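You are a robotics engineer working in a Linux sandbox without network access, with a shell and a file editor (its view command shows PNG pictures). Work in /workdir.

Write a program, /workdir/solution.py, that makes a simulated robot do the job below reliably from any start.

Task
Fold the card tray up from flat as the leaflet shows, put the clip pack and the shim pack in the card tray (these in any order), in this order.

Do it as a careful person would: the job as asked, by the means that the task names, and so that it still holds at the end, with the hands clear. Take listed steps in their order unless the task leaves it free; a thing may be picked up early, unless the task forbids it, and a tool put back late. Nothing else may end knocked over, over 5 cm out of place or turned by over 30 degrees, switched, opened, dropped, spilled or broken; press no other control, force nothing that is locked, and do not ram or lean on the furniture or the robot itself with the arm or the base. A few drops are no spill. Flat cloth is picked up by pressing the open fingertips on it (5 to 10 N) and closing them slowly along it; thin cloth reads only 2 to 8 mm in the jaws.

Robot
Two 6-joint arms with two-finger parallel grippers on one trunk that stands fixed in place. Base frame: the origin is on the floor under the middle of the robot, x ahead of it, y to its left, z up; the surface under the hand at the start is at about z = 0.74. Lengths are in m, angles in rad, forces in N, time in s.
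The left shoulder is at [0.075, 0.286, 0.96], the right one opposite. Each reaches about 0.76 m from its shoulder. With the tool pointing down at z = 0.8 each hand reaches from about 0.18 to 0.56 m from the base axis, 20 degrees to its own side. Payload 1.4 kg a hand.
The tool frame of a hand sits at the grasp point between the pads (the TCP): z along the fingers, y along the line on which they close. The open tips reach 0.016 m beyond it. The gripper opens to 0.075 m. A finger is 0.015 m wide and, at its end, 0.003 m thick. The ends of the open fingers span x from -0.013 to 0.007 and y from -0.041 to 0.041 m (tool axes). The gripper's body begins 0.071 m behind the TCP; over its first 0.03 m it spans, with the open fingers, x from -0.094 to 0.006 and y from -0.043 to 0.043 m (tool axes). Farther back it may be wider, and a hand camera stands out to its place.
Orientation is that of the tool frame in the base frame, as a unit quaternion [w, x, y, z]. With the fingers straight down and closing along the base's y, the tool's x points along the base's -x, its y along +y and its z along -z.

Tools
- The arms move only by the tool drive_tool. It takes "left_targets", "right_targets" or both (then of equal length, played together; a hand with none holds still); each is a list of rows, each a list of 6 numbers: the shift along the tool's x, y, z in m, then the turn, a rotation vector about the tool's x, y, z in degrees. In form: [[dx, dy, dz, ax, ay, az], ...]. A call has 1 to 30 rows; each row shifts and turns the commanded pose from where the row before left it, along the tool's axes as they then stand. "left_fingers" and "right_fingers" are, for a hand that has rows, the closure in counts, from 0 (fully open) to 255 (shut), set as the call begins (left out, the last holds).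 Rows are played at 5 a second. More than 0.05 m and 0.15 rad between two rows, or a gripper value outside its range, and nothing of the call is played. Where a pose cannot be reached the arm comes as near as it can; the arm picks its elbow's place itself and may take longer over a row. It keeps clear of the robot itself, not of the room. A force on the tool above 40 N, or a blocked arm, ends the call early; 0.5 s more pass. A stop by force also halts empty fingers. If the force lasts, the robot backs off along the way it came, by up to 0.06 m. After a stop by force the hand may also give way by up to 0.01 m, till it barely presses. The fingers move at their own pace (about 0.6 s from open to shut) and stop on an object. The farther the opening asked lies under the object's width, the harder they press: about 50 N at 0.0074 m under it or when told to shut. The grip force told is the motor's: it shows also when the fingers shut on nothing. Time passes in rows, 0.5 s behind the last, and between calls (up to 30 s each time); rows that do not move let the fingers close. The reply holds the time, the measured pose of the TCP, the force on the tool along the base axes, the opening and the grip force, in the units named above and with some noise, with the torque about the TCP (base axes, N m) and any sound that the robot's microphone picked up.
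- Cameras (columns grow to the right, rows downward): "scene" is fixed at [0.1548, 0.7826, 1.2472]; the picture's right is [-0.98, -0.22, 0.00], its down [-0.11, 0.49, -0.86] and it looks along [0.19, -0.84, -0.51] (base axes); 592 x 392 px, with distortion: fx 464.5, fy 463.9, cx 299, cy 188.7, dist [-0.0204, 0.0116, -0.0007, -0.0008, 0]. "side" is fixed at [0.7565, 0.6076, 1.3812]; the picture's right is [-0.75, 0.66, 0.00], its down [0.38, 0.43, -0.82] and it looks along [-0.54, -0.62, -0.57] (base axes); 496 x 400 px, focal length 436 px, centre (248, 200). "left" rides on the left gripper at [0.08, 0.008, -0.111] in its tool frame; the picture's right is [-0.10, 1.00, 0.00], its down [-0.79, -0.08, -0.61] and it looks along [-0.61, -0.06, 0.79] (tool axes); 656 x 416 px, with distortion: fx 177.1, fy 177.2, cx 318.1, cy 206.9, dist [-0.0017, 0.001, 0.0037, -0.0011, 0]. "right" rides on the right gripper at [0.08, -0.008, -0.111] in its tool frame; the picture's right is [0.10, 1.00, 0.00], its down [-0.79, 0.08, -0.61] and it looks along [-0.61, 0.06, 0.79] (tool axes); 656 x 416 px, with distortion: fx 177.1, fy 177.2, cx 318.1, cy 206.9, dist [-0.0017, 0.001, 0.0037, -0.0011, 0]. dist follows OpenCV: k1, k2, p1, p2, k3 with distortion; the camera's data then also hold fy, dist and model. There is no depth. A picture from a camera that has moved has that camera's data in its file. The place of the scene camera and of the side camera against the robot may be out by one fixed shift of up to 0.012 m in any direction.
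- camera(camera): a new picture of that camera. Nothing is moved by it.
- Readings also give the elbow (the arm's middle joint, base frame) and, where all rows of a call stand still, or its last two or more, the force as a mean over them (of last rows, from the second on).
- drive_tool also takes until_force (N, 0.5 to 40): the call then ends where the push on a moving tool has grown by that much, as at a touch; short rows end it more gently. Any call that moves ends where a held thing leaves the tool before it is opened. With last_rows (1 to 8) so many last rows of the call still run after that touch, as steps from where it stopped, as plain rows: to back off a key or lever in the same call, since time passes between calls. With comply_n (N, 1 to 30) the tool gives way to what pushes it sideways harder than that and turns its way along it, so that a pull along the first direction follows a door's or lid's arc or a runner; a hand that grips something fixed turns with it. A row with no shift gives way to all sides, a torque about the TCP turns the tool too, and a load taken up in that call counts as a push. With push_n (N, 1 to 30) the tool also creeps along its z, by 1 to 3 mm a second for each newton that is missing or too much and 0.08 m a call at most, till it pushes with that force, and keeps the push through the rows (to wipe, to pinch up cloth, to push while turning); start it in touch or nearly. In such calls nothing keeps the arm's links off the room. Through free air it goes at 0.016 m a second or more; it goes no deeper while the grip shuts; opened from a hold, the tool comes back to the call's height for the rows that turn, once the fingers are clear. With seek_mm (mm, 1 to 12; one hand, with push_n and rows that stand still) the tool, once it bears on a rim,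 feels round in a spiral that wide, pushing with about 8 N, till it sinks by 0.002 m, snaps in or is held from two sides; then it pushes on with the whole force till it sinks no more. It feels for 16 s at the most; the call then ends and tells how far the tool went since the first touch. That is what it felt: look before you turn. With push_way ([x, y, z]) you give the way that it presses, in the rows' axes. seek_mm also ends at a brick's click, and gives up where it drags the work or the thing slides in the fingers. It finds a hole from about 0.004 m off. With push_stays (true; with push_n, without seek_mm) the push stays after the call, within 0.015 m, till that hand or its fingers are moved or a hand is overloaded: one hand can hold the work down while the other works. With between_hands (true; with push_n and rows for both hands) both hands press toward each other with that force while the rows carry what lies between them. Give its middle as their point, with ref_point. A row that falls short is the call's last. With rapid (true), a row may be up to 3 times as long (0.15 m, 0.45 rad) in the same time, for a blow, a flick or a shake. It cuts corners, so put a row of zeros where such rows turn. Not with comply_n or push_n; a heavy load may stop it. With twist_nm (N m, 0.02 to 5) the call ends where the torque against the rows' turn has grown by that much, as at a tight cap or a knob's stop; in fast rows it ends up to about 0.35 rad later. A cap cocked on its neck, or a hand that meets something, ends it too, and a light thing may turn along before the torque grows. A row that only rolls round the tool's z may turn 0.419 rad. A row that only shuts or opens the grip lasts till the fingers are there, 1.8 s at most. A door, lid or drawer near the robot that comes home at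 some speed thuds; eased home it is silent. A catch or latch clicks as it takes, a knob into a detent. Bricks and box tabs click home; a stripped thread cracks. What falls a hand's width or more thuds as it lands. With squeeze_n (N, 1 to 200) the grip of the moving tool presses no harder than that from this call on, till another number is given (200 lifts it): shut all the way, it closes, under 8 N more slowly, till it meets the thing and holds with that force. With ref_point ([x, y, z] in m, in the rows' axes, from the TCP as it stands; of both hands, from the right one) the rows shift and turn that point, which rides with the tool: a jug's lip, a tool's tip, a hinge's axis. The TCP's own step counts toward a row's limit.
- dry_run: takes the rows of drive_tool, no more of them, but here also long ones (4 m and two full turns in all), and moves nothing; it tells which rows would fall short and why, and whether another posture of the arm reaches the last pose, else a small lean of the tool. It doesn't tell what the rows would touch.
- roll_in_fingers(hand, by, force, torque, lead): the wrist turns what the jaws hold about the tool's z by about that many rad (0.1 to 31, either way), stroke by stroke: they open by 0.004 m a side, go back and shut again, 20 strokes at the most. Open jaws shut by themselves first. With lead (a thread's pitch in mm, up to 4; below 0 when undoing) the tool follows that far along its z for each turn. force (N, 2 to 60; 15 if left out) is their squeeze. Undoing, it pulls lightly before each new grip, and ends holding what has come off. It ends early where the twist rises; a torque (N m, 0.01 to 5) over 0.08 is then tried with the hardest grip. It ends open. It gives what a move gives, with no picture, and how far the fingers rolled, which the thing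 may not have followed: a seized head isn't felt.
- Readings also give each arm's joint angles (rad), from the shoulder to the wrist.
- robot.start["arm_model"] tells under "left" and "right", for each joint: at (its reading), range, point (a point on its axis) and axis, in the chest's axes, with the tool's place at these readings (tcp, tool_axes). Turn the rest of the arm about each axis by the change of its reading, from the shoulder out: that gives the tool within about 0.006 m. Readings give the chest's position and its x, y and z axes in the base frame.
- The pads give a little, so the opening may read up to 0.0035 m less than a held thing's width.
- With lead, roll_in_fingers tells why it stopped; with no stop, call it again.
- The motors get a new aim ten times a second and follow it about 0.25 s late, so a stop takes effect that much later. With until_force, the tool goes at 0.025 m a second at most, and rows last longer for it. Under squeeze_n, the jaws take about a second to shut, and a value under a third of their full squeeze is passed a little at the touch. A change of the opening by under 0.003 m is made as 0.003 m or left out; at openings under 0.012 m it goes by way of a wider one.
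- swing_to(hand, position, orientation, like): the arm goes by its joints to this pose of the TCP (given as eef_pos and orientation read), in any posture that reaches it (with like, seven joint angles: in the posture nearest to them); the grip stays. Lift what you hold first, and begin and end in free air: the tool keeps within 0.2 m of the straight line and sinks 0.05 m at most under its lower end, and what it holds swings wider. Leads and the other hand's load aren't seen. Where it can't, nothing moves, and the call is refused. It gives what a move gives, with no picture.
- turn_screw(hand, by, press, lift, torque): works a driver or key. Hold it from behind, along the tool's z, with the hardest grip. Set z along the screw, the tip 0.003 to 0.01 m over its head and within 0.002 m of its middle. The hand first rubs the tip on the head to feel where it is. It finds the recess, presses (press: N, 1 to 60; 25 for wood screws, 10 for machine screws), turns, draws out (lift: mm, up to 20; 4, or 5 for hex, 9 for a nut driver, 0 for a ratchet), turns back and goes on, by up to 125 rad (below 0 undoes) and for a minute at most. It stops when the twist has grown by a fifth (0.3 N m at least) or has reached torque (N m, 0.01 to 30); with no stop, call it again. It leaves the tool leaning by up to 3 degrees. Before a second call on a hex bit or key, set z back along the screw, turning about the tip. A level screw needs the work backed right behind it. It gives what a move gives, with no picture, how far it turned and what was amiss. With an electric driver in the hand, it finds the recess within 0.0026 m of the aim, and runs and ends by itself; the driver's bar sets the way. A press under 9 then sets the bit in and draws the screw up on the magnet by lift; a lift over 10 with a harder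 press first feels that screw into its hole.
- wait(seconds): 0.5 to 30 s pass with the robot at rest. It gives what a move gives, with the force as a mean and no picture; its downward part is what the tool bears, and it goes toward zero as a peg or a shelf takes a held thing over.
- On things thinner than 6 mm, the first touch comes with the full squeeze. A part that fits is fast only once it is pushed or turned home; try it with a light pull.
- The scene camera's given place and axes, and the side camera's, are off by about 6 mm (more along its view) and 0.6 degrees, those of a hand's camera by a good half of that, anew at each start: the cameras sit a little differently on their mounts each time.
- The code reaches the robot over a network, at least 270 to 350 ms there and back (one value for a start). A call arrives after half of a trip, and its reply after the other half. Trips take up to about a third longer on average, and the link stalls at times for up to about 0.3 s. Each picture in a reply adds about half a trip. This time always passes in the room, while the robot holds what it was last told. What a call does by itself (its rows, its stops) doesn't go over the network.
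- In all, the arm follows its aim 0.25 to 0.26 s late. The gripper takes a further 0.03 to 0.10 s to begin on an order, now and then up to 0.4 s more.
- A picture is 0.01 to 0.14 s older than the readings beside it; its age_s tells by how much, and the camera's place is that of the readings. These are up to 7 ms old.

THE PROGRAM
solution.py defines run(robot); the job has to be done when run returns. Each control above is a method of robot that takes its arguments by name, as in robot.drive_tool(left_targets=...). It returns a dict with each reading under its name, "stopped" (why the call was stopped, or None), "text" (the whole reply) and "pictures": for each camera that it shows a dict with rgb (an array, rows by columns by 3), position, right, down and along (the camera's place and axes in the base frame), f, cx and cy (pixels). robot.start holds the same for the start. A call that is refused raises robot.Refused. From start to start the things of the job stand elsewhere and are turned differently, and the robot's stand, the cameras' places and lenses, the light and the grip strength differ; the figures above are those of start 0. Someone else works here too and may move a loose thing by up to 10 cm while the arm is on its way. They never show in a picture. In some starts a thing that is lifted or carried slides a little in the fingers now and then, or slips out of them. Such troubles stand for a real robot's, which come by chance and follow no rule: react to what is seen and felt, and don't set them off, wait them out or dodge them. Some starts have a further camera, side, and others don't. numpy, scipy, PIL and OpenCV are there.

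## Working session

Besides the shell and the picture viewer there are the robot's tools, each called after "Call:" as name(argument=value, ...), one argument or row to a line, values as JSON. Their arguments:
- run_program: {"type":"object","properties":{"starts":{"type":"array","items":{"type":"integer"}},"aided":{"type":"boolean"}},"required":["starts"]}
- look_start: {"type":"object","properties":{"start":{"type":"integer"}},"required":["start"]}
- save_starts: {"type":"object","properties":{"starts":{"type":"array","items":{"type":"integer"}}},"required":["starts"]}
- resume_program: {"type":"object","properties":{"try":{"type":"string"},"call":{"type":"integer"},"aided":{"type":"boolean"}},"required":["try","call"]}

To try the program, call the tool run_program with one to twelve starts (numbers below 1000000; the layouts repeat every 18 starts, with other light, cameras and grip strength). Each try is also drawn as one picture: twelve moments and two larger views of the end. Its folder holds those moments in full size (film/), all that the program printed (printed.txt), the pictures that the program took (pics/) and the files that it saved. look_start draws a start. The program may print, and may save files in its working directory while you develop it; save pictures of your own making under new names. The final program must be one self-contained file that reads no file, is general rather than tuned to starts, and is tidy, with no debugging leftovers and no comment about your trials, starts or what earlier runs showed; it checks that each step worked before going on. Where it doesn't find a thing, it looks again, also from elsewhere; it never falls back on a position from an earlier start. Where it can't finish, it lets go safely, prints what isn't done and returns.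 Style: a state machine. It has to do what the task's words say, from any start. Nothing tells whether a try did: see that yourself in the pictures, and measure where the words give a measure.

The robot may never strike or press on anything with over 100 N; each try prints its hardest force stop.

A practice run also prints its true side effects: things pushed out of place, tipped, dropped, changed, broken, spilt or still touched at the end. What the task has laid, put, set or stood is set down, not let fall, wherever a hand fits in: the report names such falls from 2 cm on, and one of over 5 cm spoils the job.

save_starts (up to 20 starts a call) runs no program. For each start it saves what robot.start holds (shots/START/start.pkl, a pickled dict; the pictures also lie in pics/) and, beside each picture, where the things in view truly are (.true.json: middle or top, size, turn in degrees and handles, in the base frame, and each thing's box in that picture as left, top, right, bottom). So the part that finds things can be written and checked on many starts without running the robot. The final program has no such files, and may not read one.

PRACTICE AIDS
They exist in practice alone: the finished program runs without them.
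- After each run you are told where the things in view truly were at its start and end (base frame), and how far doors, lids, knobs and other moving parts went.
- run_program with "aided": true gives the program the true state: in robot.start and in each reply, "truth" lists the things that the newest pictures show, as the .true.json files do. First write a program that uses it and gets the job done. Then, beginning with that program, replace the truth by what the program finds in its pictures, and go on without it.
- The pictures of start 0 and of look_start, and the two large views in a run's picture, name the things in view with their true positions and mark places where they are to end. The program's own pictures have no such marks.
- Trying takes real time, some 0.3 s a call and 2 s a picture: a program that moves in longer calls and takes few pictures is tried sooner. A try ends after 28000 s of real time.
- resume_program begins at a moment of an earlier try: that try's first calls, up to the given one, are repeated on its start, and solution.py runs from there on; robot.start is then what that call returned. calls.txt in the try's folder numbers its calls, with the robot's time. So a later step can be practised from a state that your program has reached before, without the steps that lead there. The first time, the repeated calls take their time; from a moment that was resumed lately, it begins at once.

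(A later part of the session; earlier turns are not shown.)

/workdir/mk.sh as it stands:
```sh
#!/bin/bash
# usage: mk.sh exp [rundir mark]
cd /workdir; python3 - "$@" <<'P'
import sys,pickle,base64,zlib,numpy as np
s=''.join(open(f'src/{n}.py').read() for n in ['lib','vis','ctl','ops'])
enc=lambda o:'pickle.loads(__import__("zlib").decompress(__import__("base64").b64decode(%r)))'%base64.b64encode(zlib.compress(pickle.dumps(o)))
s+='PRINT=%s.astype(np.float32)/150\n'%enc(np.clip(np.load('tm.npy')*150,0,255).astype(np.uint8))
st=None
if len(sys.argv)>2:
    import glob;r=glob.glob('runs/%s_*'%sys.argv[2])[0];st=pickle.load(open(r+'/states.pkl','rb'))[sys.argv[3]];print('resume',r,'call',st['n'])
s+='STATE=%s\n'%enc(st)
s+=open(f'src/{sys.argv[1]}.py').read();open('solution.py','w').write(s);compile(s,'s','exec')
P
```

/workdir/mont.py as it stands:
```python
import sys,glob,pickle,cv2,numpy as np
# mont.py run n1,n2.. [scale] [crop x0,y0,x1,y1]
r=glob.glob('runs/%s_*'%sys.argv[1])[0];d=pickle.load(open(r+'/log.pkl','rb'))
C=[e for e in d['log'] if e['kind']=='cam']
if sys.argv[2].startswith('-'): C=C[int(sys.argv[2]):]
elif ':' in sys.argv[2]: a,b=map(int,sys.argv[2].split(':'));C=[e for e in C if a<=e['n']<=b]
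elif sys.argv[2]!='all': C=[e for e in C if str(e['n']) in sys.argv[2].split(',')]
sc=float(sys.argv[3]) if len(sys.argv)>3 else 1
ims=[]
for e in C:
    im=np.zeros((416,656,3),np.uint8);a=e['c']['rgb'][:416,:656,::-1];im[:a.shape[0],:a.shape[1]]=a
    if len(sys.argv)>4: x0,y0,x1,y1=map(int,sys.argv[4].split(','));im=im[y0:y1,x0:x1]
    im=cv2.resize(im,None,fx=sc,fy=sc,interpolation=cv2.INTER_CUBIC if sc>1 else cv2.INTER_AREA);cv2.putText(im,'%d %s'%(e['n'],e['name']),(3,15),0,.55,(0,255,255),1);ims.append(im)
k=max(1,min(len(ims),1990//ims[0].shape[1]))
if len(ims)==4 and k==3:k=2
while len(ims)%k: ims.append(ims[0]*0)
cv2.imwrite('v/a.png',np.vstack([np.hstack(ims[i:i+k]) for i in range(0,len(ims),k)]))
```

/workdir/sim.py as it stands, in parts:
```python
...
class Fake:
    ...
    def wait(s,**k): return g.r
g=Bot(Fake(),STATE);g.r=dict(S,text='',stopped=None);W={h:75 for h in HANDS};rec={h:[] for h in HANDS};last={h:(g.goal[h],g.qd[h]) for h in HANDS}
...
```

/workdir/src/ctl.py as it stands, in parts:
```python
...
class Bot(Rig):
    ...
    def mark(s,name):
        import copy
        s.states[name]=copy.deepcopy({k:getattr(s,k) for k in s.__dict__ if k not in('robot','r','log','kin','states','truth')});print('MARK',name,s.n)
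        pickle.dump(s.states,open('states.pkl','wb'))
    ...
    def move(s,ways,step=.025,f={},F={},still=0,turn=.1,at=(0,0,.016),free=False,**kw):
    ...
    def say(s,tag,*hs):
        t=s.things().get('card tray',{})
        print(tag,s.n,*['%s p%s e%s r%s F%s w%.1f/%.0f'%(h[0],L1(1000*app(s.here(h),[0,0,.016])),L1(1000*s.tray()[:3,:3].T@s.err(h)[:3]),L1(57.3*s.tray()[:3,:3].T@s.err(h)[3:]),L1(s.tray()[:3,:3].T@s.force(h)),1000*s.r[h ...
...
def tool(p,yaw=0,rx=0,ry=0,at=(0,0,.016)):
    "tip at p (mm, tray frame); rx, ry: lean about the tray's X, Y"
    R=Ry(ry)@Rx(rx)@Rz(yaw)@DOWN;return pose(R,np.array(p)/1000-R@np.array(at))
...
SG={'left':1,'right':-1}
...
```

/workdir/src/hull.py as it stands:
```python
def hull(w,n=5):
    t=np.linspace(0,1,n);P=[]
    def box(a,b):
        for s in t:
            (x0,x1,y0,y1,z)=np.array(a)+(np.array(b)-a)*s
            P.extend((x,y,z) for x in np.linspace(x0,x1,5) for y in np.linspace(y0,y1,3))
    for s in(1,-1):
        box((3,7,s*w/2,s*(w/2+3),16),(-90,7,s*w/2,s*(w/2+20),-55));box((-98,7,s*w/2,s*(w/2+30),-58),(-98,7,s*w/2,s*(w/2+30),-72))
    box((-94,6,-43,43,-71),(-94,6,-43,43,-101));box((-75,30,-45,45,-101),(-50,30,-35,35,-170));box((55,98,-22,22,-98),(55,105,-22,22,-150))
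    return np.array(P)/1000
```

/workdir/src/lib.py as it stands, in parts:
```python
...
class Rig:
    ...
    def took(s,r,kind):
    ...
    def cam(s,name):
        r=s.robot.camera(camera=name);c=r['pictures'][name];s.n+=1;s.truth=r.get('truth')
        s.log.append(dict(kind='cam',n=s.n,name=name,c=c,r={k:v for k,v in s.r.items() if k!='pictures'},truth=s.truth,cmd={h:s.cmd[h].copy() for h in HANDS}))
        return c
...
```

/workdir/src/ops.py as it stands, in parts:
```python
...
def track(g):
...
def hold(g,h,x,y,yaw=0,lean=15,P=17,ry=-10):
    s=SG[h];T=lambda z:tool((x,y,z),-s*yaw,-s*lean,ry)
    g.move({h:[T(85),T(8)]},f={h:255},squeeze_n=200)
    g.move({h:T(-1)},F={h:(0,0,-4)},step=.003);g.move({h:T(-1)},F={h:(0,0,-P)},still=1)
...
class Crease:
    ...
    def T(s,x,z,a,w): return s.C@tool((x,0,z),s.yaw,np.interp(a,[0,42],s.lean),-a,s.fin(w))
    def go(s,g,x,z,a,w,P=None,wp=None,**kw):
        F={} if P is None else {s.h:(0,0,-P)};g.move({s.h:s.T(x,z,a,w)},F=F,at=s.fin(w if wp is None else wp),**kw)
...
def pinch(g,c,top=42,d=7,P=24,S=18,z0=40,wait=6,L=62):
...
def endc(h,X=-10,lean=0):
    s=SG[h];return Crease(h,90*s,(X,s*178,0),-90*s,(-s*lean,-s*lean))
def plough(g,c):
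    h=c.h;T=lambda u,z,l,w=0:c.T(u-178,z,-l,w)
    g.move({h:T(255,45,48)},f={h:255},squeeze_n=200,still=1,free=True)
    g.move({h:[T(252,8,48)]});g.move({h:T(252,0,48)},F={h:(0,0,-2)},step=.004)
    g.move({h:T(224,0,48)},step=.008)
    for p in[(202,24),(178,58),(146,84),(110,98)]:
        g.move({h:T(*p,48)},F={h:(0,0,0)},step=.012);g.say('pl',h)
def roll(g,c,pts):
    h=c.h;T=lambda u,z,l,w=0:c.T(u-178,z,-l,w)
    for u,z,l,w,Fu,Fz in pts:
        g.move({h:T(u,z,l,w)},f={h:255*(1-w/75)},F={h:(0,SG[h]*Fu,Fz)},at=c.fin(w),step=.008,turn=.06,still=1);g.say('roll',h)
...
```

```bash
cd /workdir && head -11 runs/042*/printed.txt | cut -c1-170
```

```text
look left 86 cc 0.76 tip moves [-2.7  0.7  0.1] [-0.8 -0.2 -0.5]
fl 94 l p(-25.5 59.1 26.1) e(1.9 -3.0 2.9) r(0.2 -1.3 -0.1) F(-6.8 3.4 14.2) w0.0/42 | LbE=1 LfE=-19 RbE=1 RfE=-19 b=65 f=144 (381, -48, 741, -82, 0)
fl 107 l p(31.2 71.3 23.9) e(3.3 9.1 0.7) r(0.9 0.1 1.0) F(6.5 -0.3 10.1) w0.0/42 | LbE=-15 LfE=-12 RbE=-15 RfE=-12 b=142 f=85 (381, -47, 741, -82, 0)
MARK flat 110
ear 113 l p(26.1 129.2 23.0) e(4.0 7.1 -0.9) r(0.5 0.2 0.8) F(3.9 0.4 -1.9) w0.0/42 | LbE=66 LfE=-12 RbE=-7 RfE=-12 b=90 f=85 (381, -47, 741, -82, 0)
ear 114 l p(48.5 74.0 21.0) e(-0.4 7.8 -2.8) r(0.7 0.9 0.3) F(-0.8 1.7 2.5) w0.0/42 | LbE=139 LfE=-12 RbE=-7 RfE=-12 b=74 f=85 (381, -47, 741, -82, 0)
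ear 118 l p(-22.2 124.4 22.3) e(-0.3 2.3 -1.6) r(0.6 -0.2 0.0) F(-3.1 1.1 1.5) w0.0/42 | LbE=72 LfE=71 RbE=-6 RfE=-12 b=74 f=87 (381, -47, 741, -82, 0)
ear 119 l p(-45.5 65.9 24.8) e(3.3 -0.1 0.8) r(0.2 -0.4 0.6) F(-2.1 3.3 1.5) w0.0/42 | LbE=72 LfE=148 RbE=-6 RfE=-12 b=74 f=73 (381, -47, 741, -82, 0)
look right 124 cc 0.73 tip moves [-0.8  1.8 -3.3] [-0.5  0.1 -0.1]
ear 130 r p(12.0 -126.3 10.4) e(-9.4 -4.3 -13.6) r(-0.0 2.4 0.3) F(3.7 -2.3 -1.5) w0.0/42 | LbE=72 LfE=77 RbE=72 RfE=-12 b=84 f=73 (381, -47, 741, -82, 0)
ear 131 r p(31.7 -66.8 13.6) e(-16.5 -0.8 -10.3) r(0.2 4.1 -0.0) F(0.1 -2.6 2.3) w0.0/43 | LbE=72 LfE=77 RbE=130 RfE=-12 b=72 f=73 (381, -47, 741, -82, 0)
```

```bash
cd /workdir && cat >> src/ops.py <<'P'
def nudge(g,h,side,Y=62,lean=25,v=54):
    s=SG[h];P=lambda v,z:tool((side*v,s*Y,z),-s*90,-s*lean)
    g.move({h:P(108,85)},f={h:255},squeeze_n=200,step=.03,still=1,free=True)
    g.move({h:[P(108,42),P(v,42)]},step=.012,still=2);g.say('nudge',h)
    g.move({h:[P(92,45),P(95,85)]},step=.015)
P
cat > src/e14.py <<'P'
def job(g):
    h='left';o='right';c=endc(h)
    hold(g,o,-15,-60)
    for side in(1,-1): nudge(g,h,side)
    pinch(g,c,top=26,L=59.5,z0=70,wait=4);g.mark('pinched')
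    plough(g,c);g.mark('ploughed')
    roll(g,c,[(98,102,50,30,0,0),(77,99,48,62,-2,-2),(60,78,35,68,-1,-4)]);g.cam(o);g.mark('r1')
    roll(g,c,[(58,54,22,63,1,-6),(68,32,10,49,2,-5)]);g.cam(o);g.mark('r2')
    roll(g,c,[(86,22,3,28,0,-3),(102,22,0,0,0,-2)]);g.cam('side');g.cam(o);g.mark('r3')
P
./mk.sh e14 042 ears && python3 sim.py
```

```text
resume runs/042_start6 call 141
done 174
```

Call:
resume_program(
  try="runs/042_start6",
  call=141,
  aided=true,
)

```text
start 6: the program ran to its end; ended at 409 s after 38 calls; force stops 0; side effects: ct tray is still touched; ct tray left side is still touched; ct tray left inner is still touched; picture: runs/043_start6/film.png
truly, at the start (base frame, m): card tray middle [0.438, -0.08, 0.741], turned -90.0 degrees; clip pack middle [0.43, 0.351, 0.753], turned -19.0 degrees; card tray inside top [0.442, -0.08, 0.743], turned -90.0 degrees; shim pack middle [0.593, -0.368, 0.751], turned -32.0 degrees; card tray right front ear middle [0.34, -0.214, 0.741], turned to 0.0 degrees (shut 90.0, open 0.0); card tray front wall middle [0.34, -0.079, 0.741], turned to 0.0 degrees (shut 90.0, open 0.0); card tray right outer wall middle [0.437, -0.22, 0.741], turned to 0.0 degrees (shut 90.0, open 0.0); card tray right wall top middle [0.437, -0.255, 0.741], turned to 0.0 degrees (shut 90.0, open 0.0); card tray right inner wall middle [0.437, -0.289, 0.741], turned to 0.0 degrees (shut 90.0, open 0.0); card tray left front ear middle [0.342, 0.056, 0.741], turned to 0.0 degrees (shut 90.0, open 0.0); card tray right back ear middle [0.534, -0.215, 0.741], turned to 0.0 degrees (shut 90.0, open 0.0); card tray back wall middle [0.536, -0.08, 0.741], turned to 0.0 degrees (shut 90.0, open 0.0); card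 tray left outer wall middle [0.439, 0.06, 0.741], turned to 0.0 degrees (shut 90.0, open 0.0); card tray left wall top middle [0.439, 0.095, 0.741], turned to 0.0 degrees (shut 90.0, open 0.0); card tray left inner wall middle [0.439, 0.129, 0.741], turned to 0.0 degrees (shut 90.0, open 0.0); card tray left back ear middle [0.535, 0.054, 0.741], turned to 0.0 degrees (shut 90.0, open 0.0)
truly, at the end (base frame, m): card tray middle [0.383, -0.046, 0.742], turned -81.0 degrees; clip pack middle [0.43, 0.351, 0.753], turned -19.0 degrees; card tray inside top [0.387, -0.045, 0.743], turned -81.0 degrees; shim pack middle [0.593, -0.368, 0.751], turned -32.0 degrees; card tray left wall top middle [0.366, 0.059, 0.807], turned to 39.0 degrees (shut 90.0, open 0.0); card tray left inner wall middle [0.368, 0.048, 0.78], turned to 124.5 degrees (shut 90.0, open 0.0); card tray left outer wall middle [0.366, 0.061, 0.773], turned to 90.3 degrees (shut 90.0, open 0.0); card tray left front ear middle [0.325, 0.051, 0.776], turned to 89.8 degrees (shut 90.0, open 0.0); card tray right front ear middle [0.359, -0.163, 0.776], turned to 76.9 degrees (shut 90.0, open 0.0); card tray left back ear middle [0.407, 0.065, 0.776], turned to 89.8 degrees (shut 90.0, open 0.0); card tray front wall middle [0.313, -0.057, 0.773], turned to 81.3 degrees (shut 90.0, open 0.0); card tray right outer wall middle [0.405, -0.184, 0.742], turned to 0.2 degrees (shut 90.0, open 0.0); card tray right back ear middle [0.445, -0.154, 0.776], turned to 67.0 degrees (shut 90.0, open 0.0); card tray right wall top middle [0.411, -0.218, 0.742], turned to 0.0 degrees (shut 90.0, open 0.0); card tray back wall middle [0.453, -0.034, 0.773], turned to 81.1 degrees (shut 90.0, open 0.0); card tray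 right inner wall middle [0.417, -0.252, 0.742], turned to -0.0 degrees (shut 90.0, open 0.0)
truly, parts that move: card tray right front ear turns from 90 (shut) to 0 (open) degrees: 0 at the start, -27.9 to 146 on the way, 76.9 at the end; card tray front wall turns from 90 (shut) to 0 (open) degrees: 0 at the start, 0 to 146.7 on the way, 81.3 at the end; card tray right outer wall turns from 90 (shut) to 0 (open) degrees: 0 at the start, 0 to 0.2 on the way, 0.2 at the end; card tray right wall top turns from 90 (shut) to 0 (open) degrees: 0 at the start, 0 to 0 on the way, 0 at the end; card tray right inner wall turns from 90 (shut) to 0 (open) degrees: 0 at the start, 0 to 0 on the way, -0 at the end; card tray left front ear turns from 90 (shut) to 0 (open) degrees: 0 at the start, -27.9 to 147.9 on the way, 89.8 at the end; card tray right back ear turns from 90 (shut) to 0 (open) degrees: 0 at the start, -19.3 to 130.2 on the way, 67 at the end; card tray back wall turns from 90 (shut) to 0 (open) degrees: 0 at the start, 0 to 143.5 on the way, 81.1 at the end
67 RfE=77 b=92 f=75 (380, -47, 741, -81, 0)
nudge 149 l p(-69.8 59.3 42.9) e(-15.0 -2.7 0.9) r(-0.0 2.7 -1.2) F(-6.5 3.8 3.0) w0.0/42 | LbE=72 LfE=77 RbE=67 RfE=77 b=84 f=92 (380, -46, 741, -81, 0)
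off 160 l p(-2.9 203.0 41.2) e(1.4 -2.2 1.0) r(0.4 -1.1 0.1) F(3.4 -3.2 -1.4) w75.0/0 | LI=9 LT=-2 LbE=72 LfE=77 RbE=67 RfE=77 b=84 f=85 (380, -44, 741, -81, 0)
MARK pinched 160
pl 165 l p(-3.2 217.0 13.2) e(2.4 14.1 -9.9) r(4.4 -0.8 1.1) F(1.9 3.6 -1.5) w0.0/41 | LI=23 LO=1 LT=9 LbE=72 LfE=77 RbE=67 RfE=77 b=84 f=85 (381, -45, 741, -82, 0)
pl 166 l p(-2.7 186.4 50.6) e(3.1 7.9 -6.8) r(2.7 -0.2 1.1) F(-0.3 3.1 -3.2) w0.0/40 | LI=24 LO=24 LT=10 LbE=72 LfE=77 RbE=67 RfE=77 b=84 f=85 (381, -45, 741, -82, 0)
pl 167 l p(-4.7 152.6 79.6) e(1.2 6.4 -4.1) r(1.4 0.2 0.9) F(1.0 1.6 -3.6) w0.0/41 | LI=19 LO=53 LT=7 LbE=78 LfE=81 RbE=67 RfE=77 b=77 f=81 (381, -45, 741, -82, 0)
pl 168 l p(-2.2 112.3 97.0) e(3.6 2.3 -1.0) r(-0.0 -0.2 0.6) F(-0.4 1.8 -2.6) w0.0/41 | LI=19 LO=78 LT=7 LbE=86 LfE=87 RbE=67 RfE=77 b=76 f=80 (381, -45, 741, -82, 0)
MARK ploughed 168
roll 169 l p(-5.0 107.9 89.9) e(1.0 0.3 -0.6) r(-0.0 0.2 0.2) F(0.2 0.5 1.8) w30.1/0 | LI=19 LO=84 LT=7 LbE=88 LfE=88 RbE=67 RfE=77 b=76 f=80 (381, -45, 741, -82, 0)
roll 170 l p(-2.9 93.8 78.9) e(3.1 -3.7 2.7) r(-1.2 -0.3 0.0) F(-2.8 3.2 4.0) w62.1/0 | LI=26 LO=90 LT=12 LbE=91 LfE=90 RbE=67 RfE=77 b=76 f=80 (381, -45, 741, -82, 0)
roll 171 l p(-5.7 86.7 57.0) e(0.3 -1.1 -1.6) r(-0.3 0.0 0.3) F(-4.1 1.7 3.1) w68.2/1 | LI=59 LO=88 LT=19 LbE=89 LfE=89 RbE=67 RfE=77 b=76 f=80 (381, -45, 741, -82, 0)
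MARK r1 172
roll 173 l p(-6.9 90.5 38.4) e(-0.8 3.2 -3.7) r(0.3 0.5 0.3) F(-2.8 1.4 5.4) w63.5/1 | LI=94 LO=87 LT=16 LbE=95 LfE=89 RbE=67 RfE=77 b=77 f=80 (381, -45, 741, -82, 0)
STOP 174 stopped in row 4 (left hand): the held thing left the tool; the commanded pose is now the measured one
roll 174 l p(-5.5 81.1 39.6) e(0.0 0.0 0.0) r(0.0 0.0 0.0) F(-0.1 0.8 2.1) w49.4/0 | LI=106 LO=91 LT=9 LbE=98 LfE=94 RbE=67 RfE=77 b=79 f=80 (381, -45, 741, -82, 0)
MARK r2 175
STOP 176 stopped in row 4 (left hand): the held thing left the tool; the commanded pose is now the measured one
roll 176 l p(-5.0 89.2 36.9) e(0.0 0.0 0.0) r(0.0 0.0 0.0) F(0.6 -0.9 2.5) w27.5/4 | LI=120 LO=90 LT=21 LbE=90 LfE=90 RbE=67 RfE=77 b=79 f=80 (382, -46, 741, -82, 0)
roll 177 l p(-5.1 93.7 34.3) e(1.0 -7.5 12.3) r(-2.7 0.3 0.0) F(-2.2 3.2 8.7) w20.3/54 | LI=121 LO=90 LT=32 LbE=90 LfE=90 RbE=67 RfE=77 b=80 f=81 (382, -46, 742, -81, 0)
MARK r3 179
MARK end 179
```

```bash
cd /workdir && cat > src/e15.py <<'P'
def job(g):
    h='left';o='right';c=endc(h)
    g.took(g.robot.wait(seconds=5),'wait');g.say('wait',h)
    roll(g,c,[(86,30,0,30,0,0),(86,10,0,30,0,-4),(100,10,0,0,0,-2)]);g.cam(o)
    g.took(g.robot.wait(seconds=5),'wait');g.say('wait',h)
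    roll(g,c,[(100,10,0,0,0,-10)]);g.cam(o);g.mark('r4')
    roll(g,c,[(90,12,0,30,0,0),(90,80,0,30,0,0)]);g.cam(o);g.cam(h)
P
./mk.sh e15 043 r3 && python3 sim.py; python3 mont.py 043 172,175,179 1.6 280,0,656,416
```

```text
resume runs/043_start6 call 179
done 185
```

View /workdir/v/a.png

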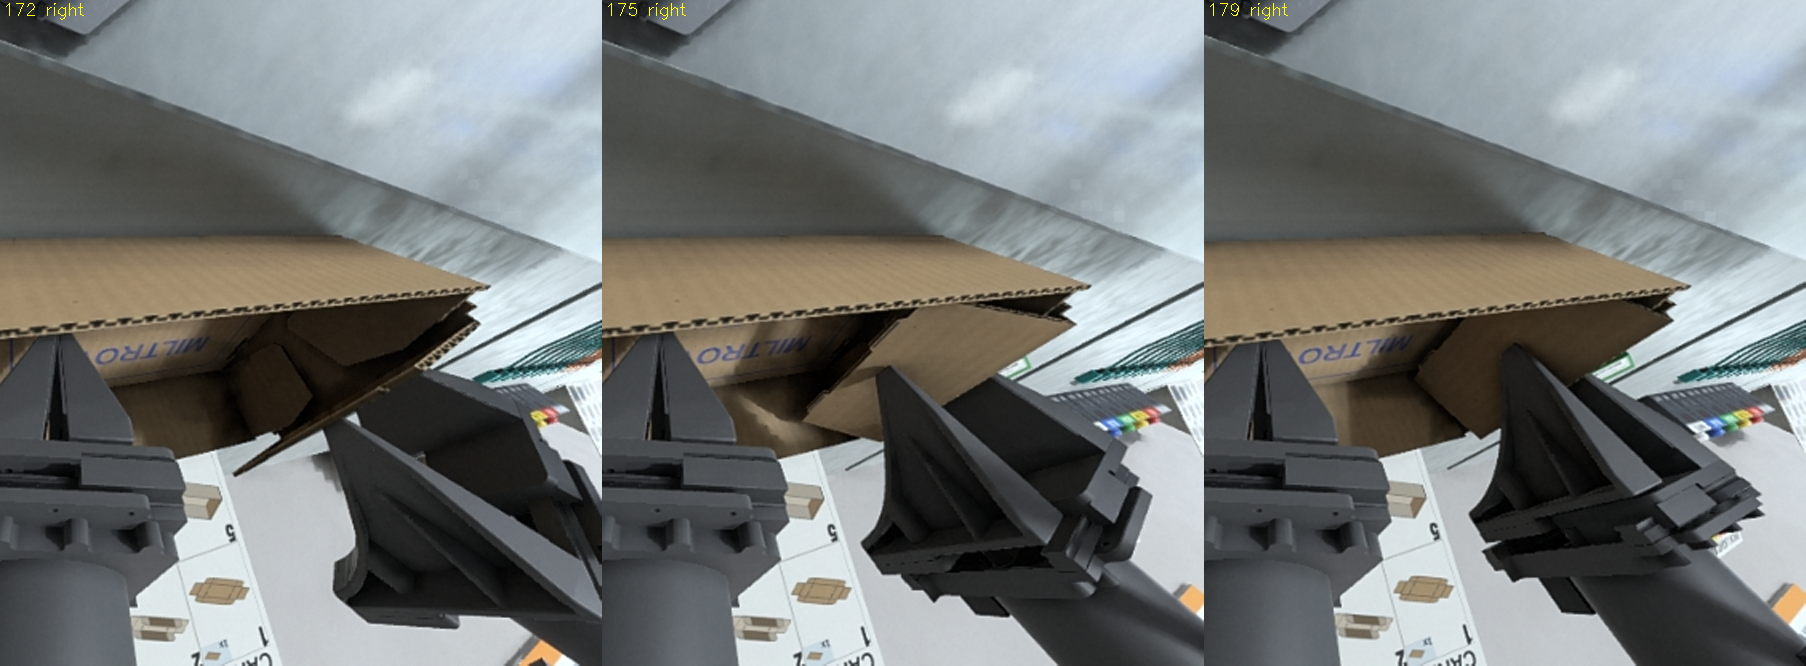

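Call:
resume_program(
  try="runs/043_start6",
  call=179,
  aided=true,
)

```text
start 6: the program ran to its end; ended at 433 s after 12 calls; force stops 0; side effects: ct tray is still touched; ct tray left side is still touched; ct tray left inner is still touched; picture: runs/044_start6/film.png
truly, at the start (base frame, m): card tray middle [0.438, -0.08, 0.741], turned -90.0 degrees; clip pack middle [0.43, 0.351, 0.753], turned -19.0 degrees; card tray inside top [0.442, -0.08, 0.743], turned -90.0 degrees; shim pack middle [0.593, -0.368, 0.751], turned -32.0 degrees; card tray right front ear middle [0.34, -0.214, 0.741], turned to 0.0 degrees (shut 90.0, open 0.0); card tray front wall middle [0.34, -0.079, 0.741], turned to 0.0 degrees (shut 90.0, open 0.0); card tray right outer wall middle [0.437, -0.22, 0.741], turned to 0.0 degrees (shut 90.0, open 0.0); card tray right wall top middle [0.437, -0.255, 0.741], turned to 0.0 degrees (shut 90.0, open 0.0); card tray right inner wall middle [0.437, -0.289, 0.741], turned to 0.0 degrees (shut 90.0, open 0.0); card tray left front ear middle [0.342, 0.056, 0.741], turned to 0.0 degrees (shut 90.0, open 0.0); card tray right back ear middle [0.534, -0.215, 0.741], turned to 0.0 degrees (shut 90.0, open 0.0); card tray back wall middle [0.536, -0.08, 0.741], turned to 0.0 degrees (shut 90.0, open 0.0); card tray left outer wall middle [0.439, 0.06, 0.741], turned to 0.0 degrees (shut 90.0, open 0.0); card tray left wall top middle [0.439, 0.095, 0.741], turned to 0.0 degrees (shut 90.0, open 0.0); card tray left inner wall middle [0.439, 0.129, 0.741], turned to 0.0 degrees (shut 90.0, open 0.0); card tray left back ear middle [0.535, 0.054, 0.741], turned to 0.0 degrees (shut 90.0, open 0.0)
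truly, at the end (base frame, m): card tray middle [0.379, -0.027, 0.754], turned -80.0 degrees; clip pack middle [0.43, 0.351, 0.753], turned -19.0 degrees; card tray inside top [0.383, -0.026, 0.756], turned -80.0 degrees; shim pack middle [0.593, -0.368, 0.751], turned -32.0 degrees; card tray left wall top middle [0.362, 0.076, 0.833], turned to 37.2 degrees (shut 90.0, open 0.0); card tray left inner wall middle [0.366, 0.05, 0.815], turned to 91.2 degrees (shut 90.0, open 0.0); card tray left outer wall middle [0.361, 0.078, 0.799], turned to 84.4 degrees (shut 90.0, open 0.0); card tray right front ear middle [0.358, -0.152, 0.774], turned to 67.4 degrees (shut 90.0, open 0.0); card tray left front ear middle [0.322, 0.066, 0.8], turned to 88.6 degrees (shut 90.0, open 0.0); card tray left back ear middle [0.402, 0.08, 0.8], turned to 88.6 degrees (shut 90.0, open 0.0); card tray right outer wall middle [0.403, -0.164, 0.741], turned to 6.7 degrees (shut 90.0, open 0.0); card tray right back ear middle [0.442, -0.138, 0.774], turned to 66.7 degrees (shut 90.0, open 0.0); card tray front wall middle [0.311, -0.043, 0.785], turned to 82.9 degrees (shut 90.0, open 0.0); card tray right wall top middle [0.409, -0.198, 0.742], turned to 0.0 degrees (shut 90.0, open 0.0); card tray back wall middle [0.449, -0.018, 0.785], turned to 82.9 degrees (shut 90.0, open 0.0); card tray right inner wall middle [0.415, -0.232, 0.742], turned to -0.0 degrees (shut 90.0, open 0.0)
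truly, parts that move: card tray right front ear turns from 90 (shut) to 0 (open) degrees: 0 at the start, 0 to 77.1 on the way, 67.4 at the end; card tray front wall turns from 90 (shut) to 0 (open) degrees: 0 at the start, 0 to 92.1 on the way, 82.9 at the end; card tray right outer wall turns from 90 (shut) to 0 (open) degrees: 0 at the start, 0 to 6.8 on the way, 6.7 at the end; card tray right wall top turns from 90 (shut) to 0 (open) degrees: 0 at the start, 0 to 0 on the way, 0 at the end; card tray right inner wall turns from 90 (shut) to 0 (open) degrees: 0 at the start, 0 to 0 on the way, -0 at the end; card tray left front ear turns from 90 (shut) to 0 (open) degrees: 0 at the start, 0 to 93.8 on the way, 88.6 at the end; card tray right back ear turns from 90 (shut) to 0 (open) degrees: 0 at the start, 0 to 67 on the way, 66.7 at the end; card tray back wall turns from 90 (shut) to 0 (open) degrees: 0 at the start, 0 to 92.1 on the way, 82.9 at the end
wait 180 l p(-5.3 98.9 32.9) e(0.5 -3.0 10.9) r(-0.4 -0.5 0.5) F(-1.3 1.2 8.1) w8.2/54 | LI=123 LO=90 LT=57 LbE=90 LfE=90 RbE=67 RfE=77 b=83 f=83 (384, -44, 742, -80, 0)
roll 181 l p(-5.5 99.8 31.4) e(0.4 -1.1 1.4) r(-0.3 -0.1 0.7) F(0.2 1.0 -1.1) w30.1/0 | LI=106 LO=88 LT=43 LbE=89 LfE=89 RbE=67 RfE=77 b=83 f=83 (383, -39, 741, -80, 0)
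roll 182 l p(-5.5 101.0 1.7) e(0.4 0.0 -8.3) r(-0.0 -0.6 0.6) F(0.3 -0.9 4.0) w30.2/0 | LI=113 LO=89 LT=45 LbE=90 LfE=90 RbE=67 RfE=72 b=83 f=83 (382, -33, 741, -80, 0)
roll 183 l p(-6.5 104.8 1.9) e(-0.5 4.5 -8.1) r(1.0 -0.3 0.6) F(-2.9 4.8 0.2) w8.3/60 | LI=124 LO=90 LT=56 LbE=90 LfE=90 RbE=67 RfE=72 b=83 f=83 (383, -41, 742, -80, 0)
wait 185 l p(-6.7 104.2 1.9) e(-0.8 3.9 -8.1) r(1.1 -0.4 0.5) F(-3.5 4.2 0.5) w8.3/59 | LI=122 LO=90 LT=57 LbE=90 LfE=90 RbE=67 RfE=72 b=83 f=83 (383, -41, 742, -80, 0)
roll 186 l p(-4.2 102.6 0.3) e(1.5 2.4 -9.7) r(0.7 -1.0 0.5) F(-2.8 3.3 8.8) w8.3/59 | LI=122 LO=90 LT=57 LbE=90 LfE=90 RbE=67 RfE=72 b=83 f=83 (383, -41, 742, -80, 0)
MARK r4 187
roll 188 l p(-5.6 104.4 4.8) e(0.2 -0.7 -7.2) r(0.4 -0.8 -0.6) F(4.1 -5.6 -2.9) w29.8/1 | LI=113 LO=89 LT=46 LbE=90 LfE=90 RO=2 RbE=67 RfE=67 b=83 f=83 (381, -30, 744, -81, 2)
roll 189 l p(-9.4 106.2 74.1) e(-3.4 0.9 -5.9) r(1.0 0.1 -0.6) F(0.3 -0.5 -3.4) w29.8/1 | LI=92 LO=85 LT=37 LbE=89 LfE=89 RO=7 RbE=67 RfE=67 b=83 f=83 (379, -27, 754, -80, 7)
MARK end 191
```

```bash
cd /workdir && cat >> src/ops.py <<'P'
def pinch2(g,c,top=26,P=24,S=14):
    h=c.h;W=lambda:1000*g.r[h+'_grip_width']+2
    g.move({h:c.T(-3,70,0,75)},f={h:0},still=1,free=True);g.move({h:c.T(-3,10,-3,75)})
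    c.go(g,-3,-1,-3,75,3,0,step=.003);c.go(g,-26,-1,-3,75,3,0,step=.005,still=1);g.say('edge',h)
    c.go(g,-18,-1,-3,75,P,30,still=1)
    c.go(g,-18,-1,-3,75,f={h:255},squeeze_n=S,still=1);g.say('pinch',h)
    x=59.5-W()
    for a in np.linspace(0,top,4)[1:]:
        c.go(g,x,-1,a,W(),np.interp(a,[15,42],[P,17]),turn=.04,f={h:255},squeeze_n=S+a/100);g.say('lift%d'%a,h)
    g.took(g.robot.wait(seconds=4),'wait')
    c.go(g,x+3,1,a,W(),0,f={h:0},still=2);c.go(g,x+6,30,max(8,a*.6),75,step=.015);track(g);g.say('off',h)
P
cat > src/e14.py <<'P'
def job(g):
    h='left';o='right';c=endc(h)
    hold(g,o,-15,-60)
    for side in(1,-1): nudge(g,h,side)
    g.mark('nudged')
    pinch2(g,c);g.mark('pinched')
    plough(g,c);g.mark('ploughed')
    roll(g,c,[(98,102,50,30,0,0),(77,99,48,62,-2,-2),(60,78,35,68,-1,-4)]);g.mark('r1')
    roll(g,c,[(58,54,22,63,1,-6),(68,32,10,49,2,-5)]);g.mark('r2')
    roll(g,c,[(86,18,3,28,0,-3),(102,14,0,0,0,-2)]);g.took(g.robot.wait(seconds=5),'wait');g.say('wait',h);g.mark('r3')
P
./mk.sh e14 042 ears && python3 sim.py
```

```text
resume runs/042_start6 call 141
done 176
```

Call:
resume_program(
  try="runs/042_start6",
  call=141,
  aided=true,
)

```text
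start 6: the program ran to its end; ended at 415 s after 37 calls; force stops 0; side effects: ct tray is still touched; ct tray left side is still touched; ct tray left inner is still touched; picture: runs/045_start6/film.png
truly, at the start (base frame, m): card tray middle [0.438, -0.08, 0.741], turned -90.0 degrees; clip pack middle [0.43, 0.351, 0.753], turned -19.0 degrees; card tray inside top [0.442, -0.08, 0.743], turned -90.0 degrees; shim pack middle [0.593, -0.368, 0.751], turned -32.0 degrees; card tray right front ear middle [0.34, -0.214, 0.741], turned to 0.0 degrees (shut 90.0, open 0.0); card tray front wall middle [0.34, -0.079, 0.741], turned to 0.0 degrees (shut 90.0, open 0.0); card tray right outer wall middle [0.437, -0.22, 0.741], turned to 0.0 degrees (shut 90.0, open 0.0); card tray right wall top middle [0.437, -0.255, 0.741], turned to 0.0 degrees (shut 90.0, open 0.0); card tray right inner wall middle [0.437, -0.289, 0.741], turned to 0.0 degrees (shut 90.0, open 0.0); card tray left front ear middle [0.342, 0.056, 0.741], turned to 0.0 degrees (shut 90.0, open 0.0); card tray right back ear middle [0.534, -0.215, 0.741], turned to 0.0 degrees (shut 90.0, open 0.0); card tray back wall middle [0.536, -0.08, 0.741], turned to 0.0 degrees (shut 90.0, open 0.0); card tray left outer wall middle [0.439, 0.06, 0.741], turned to 0.0 degrees (shut 90.0, open 0.0); card tray left wall top middle [0.439, 0.095, 0.741], turned to 0.0 degrees (shut 90.0, open 0.0); card tray left inner wall middle [0.439, 0.129, 0.741], turned to 0.0 degrees (shut 90.0, open 0.0); card tray left back ear middle [0.535, 0.054, 0.741], turned to 0.0 degrees (shut 90.0, open 0.0)
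truly, at the end (base frame, m): card tray middle [0.381, -0.047, 0.741], turned -82.0 degrees; clip pack middle [0.43, 0.351, 0.753], turned -19.0 degrees; card tray inside top [0.385, -0.046, 0.743], turned -82.0 degrees; shim pack middle [0.593, -0.368, 0.751], turned -32.0 degrees; card tray left inner wall middle [0.367, 0.054, 0.777], turned to 122.8 degrees (shut 90.0, open 0.0); card tray left outer wall middle [0.366, 0.06, 0.773], turned to 90.5 degrees (shut 90.0, open 0.0); card tray left wall top middle [0.366, 0.057, 0.806], turned to 56.6 degrees (shut 90.0, open 0.0); card tray left front ear middle [0.326, 0.051, 0.775], turned to 89.9 degrees (shut 90.0, open 0.0); card tray right front ear middle [0.356, -0.163, 0.775], turned to 77.0 degrees (shut 90.0, open 0.0); card tray left back ear middle [0.406, 0.063, 0.775], turned to 90.0 degrees (shut 90.0, open 0.0); card tray front wall middle [0.311, -0.057, 0.773], turned to 82.7 degrees (shut 90.0, open 0.0); card tray right outer wall middle [0.402, -0.185, 0.742], turned to 0.0 degrees (shut 90.0, open 0.0); card tray right back ear middle [0.441, -0.156, 0.775], turned to 67.0 degrees (shut 90.0, open 0.0); card tray right wall top middle [0.407, -0.22, 0.742], turned to 0.0 degrees (shut 90.0, open 0.0); card tray back wall middle [0.451, -0.036, 0.773], turned to 82.6 degrees (shut 90.0, open 0.0); card tray right inner wall middle [0.412, -0.253, 0.742], turned to -0.0 degrees (shut 90.0, open 0.0)
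truly, parts that move: card tray right front ear turns from 90 (shut) to 0 (open) degrees: 0 at the start, 0 to 77.1 on the way, 77 at the end; card tray front wall turns from 90 (shut) to 0 (open) degrees: 0 at the start, 0 to 92.1 on the way, 82.7 at the end; card tray right outer wall turns from 90 (shut) to 0 (open) degrees: 0 at the start, 0 to 0.1 on the way, 0 at the end; card tray right wall top turns from 90 (shut) to 0 (open) degrees: 0 at the start, 0 to 0 on the way, 0 at the end; card tray right inner wall turns from 90 (shut) to 0 (open) degrees: 0 at the start, 0 to 0 on the way, -0 at the end; card tray left front ear turns from 90 (shut) to 0 (open) degrees: 0 at the start, 0 to 90.5 on the way, 89.9 at the end; card tray right back ear turns from 90 (shut) to 0 (open) degrees: 0 at the start, 0 to 67 on the way, 67 at the end; card tray back wall turns from 90 (shut) to 0 (open) degrees: 0 at the start, 0 to 92.1 on the way, 82.6 at the end
23.0) w69.9/11 | LI=11 LT=10 LbE=72 LfE=77 RbE=67 RfE=77 b=84 f=85 (380, -46, 741, -81, 0)
lift26 159 l p(-3.3 199.2 8.5) e(2.6 2.3 -6.3) r(0.3 -0.7 0.6) F(-2.2 3.1 18.8) w62.7/14 | LI=22 LT=8 LbE=74 LfE=77 RbE=67 RfE=77 b=84 f=85 (380, -46, 741, -81, 0)
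off 162 l p(-1.6 204.9 40.3) e(2.5 -0.6 0.2) r(0.0 -0.9 0.0) F(2.3 -3.9 -0.6) w74.6/0 | LI=8 LbE=73 LfE=77 RbE=67 RfE=77 b=84 f=85 (380, -46, 741, -81, 0)
MARK pinched 162
pl 167 l p(-1.9 220.2 12.1) e(3.7 17.3 -11.0) r(4.7 -0.8 1.1) F(2.2 5.1 -1.3) w0.0/45 | LI=20 LT=9 LbE=73 LfE=77 RbE=67 RfE=77 b=84 f=85 (381, -47, 741, -82, 0)
pl 168 l p(-1.0 185.9 50.6) e(4.7 7.4 -6.9) r(2.4 -0.2 0.9) F(-0.5 2.4 -3.9) w0.0/45 | LI=21 LO=25 LT=11 LbE=73 LfE=77 RbE=67 RfE=77 b=84 f=85 (381, -47, 741, -82, 0)
pl 169 l p(-6.8 151.8 80.4) e(-0.9 5.6 -3.3) r(1.4 0.7 1.0) F(-0.1 2.2 -3.0) w0.0/46 | LI=16 LO=55 LT=7 LbE=79 LfE=81 RbE=67 RfE=77 b=77 f=81 (381, -47, 741, -82, 0)
pl 170 l p(-4.1 111.5 96.3) e(1.8 1.5 -1.6) r(0.3 0.1 0.3) F(0.4 3.4 -1.6) w0.0/45 | LI=16 LO=79 LT=7 LbE=86 LfE=87 RbE=67 RfE=77 b=76 f=80 (381, -47, 741, -82, 0)
MARK ploughed 170
roll 171 l p(-5.7 106.6 90.6) e(0.3 -1.0 0.1) r(0.0 0.1 -0.1) F(0.7 0.1 2.7) w30.1/0 | LI=16 LO=86 LT=7 LbE=88 LfE=89 RbE=67 RfE=77 b=76 f=80 (381, -47, 741, -82, 0)
roll 172 l p(-3.3 95.4 79.3) e(2.6 -2.2 3.1) r(-1.2 -0.3 0.0) F(-4.6 3.6 3.3) w62.1/0 | LI=23 LO=90 LT=13 LbE=91 LfE=90 RbE=67 RfE=77 b=76 f=80 (381, -47, 741, -82, 0)
roll 173 l p(-6.5 85.8 59.6) e(-0.5 -1.9 1.0) r(-0.4 0.1 0.1) F(-4.0 2.0 3.4) w68.2/1 | LI=31 LO=88 LT=42 LbE=89 LfE=89 RbE=67 RfE=77 b=76 f=80 (381, -47, 741, -82, 0)
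MARK r1 173
roll 174 l p(-9.0 89.7 38.0) e(-2.9 2.2 -4.1) r(1.1 0.1 -0.2) F(-2.3 1.0 4.7) w63.5/1 | LI=69 LO=86 LT=42 LbE=88 LfE=89 RbE=67 RfE=77 b=77 f=80 (381, -47, 741, -82, 0)
roll 175 l p(-7.9 95.1 30.0) e(-1.7 2.9 2.3) r(0.3 0.9 0.3) F(-4.0 1.4 6.2) w49.8/1 | LI=97 LO=89 LT=36 LbE=89 LfE=89 RbE=67 RfE=77 b=78 f=80 (381, -47, 741, -82, 0)
MARK r2 175
roll 176 l p(-6.0 92.5 29.1) e(0.3 -6.7 11.8) r(-2.8 0.8 0.2) F(-3.3 3.6 7.7) w29.9/16 | LI=109 LO=89 LT=36 LbE=89 LfE=90 RbE=67 RfE=77 b=79 f=80 (381, -47, 741, -82, 0)
roll 177 l p(-5.2 93.1 27.5) e(0.8 -8.3 13.5) r(-2.0 0.0 -0.1) F(-3.0 3.1 7.6) w22.6/53 | LI=116 LO=90 LT=39 LbE=90 LfE=90 RbE=67 RfE=77 b=80 f=80 (381, -47, 741, -82, 0)
wait 178 l p(-5.0 99.7 26.2) e(0.9 -2.2 12.2) r(-0.2 -0.2 -0.3) F(-0.5 1.3 7.8) w8.2/59 | LI=123 LO=90 LT=57 LbE=90 LfE=90 RbE=67 RfE=77 b=83 f=83 (381, -47, 741, -82, 0)
MARK r3 178
MARK end 178
```

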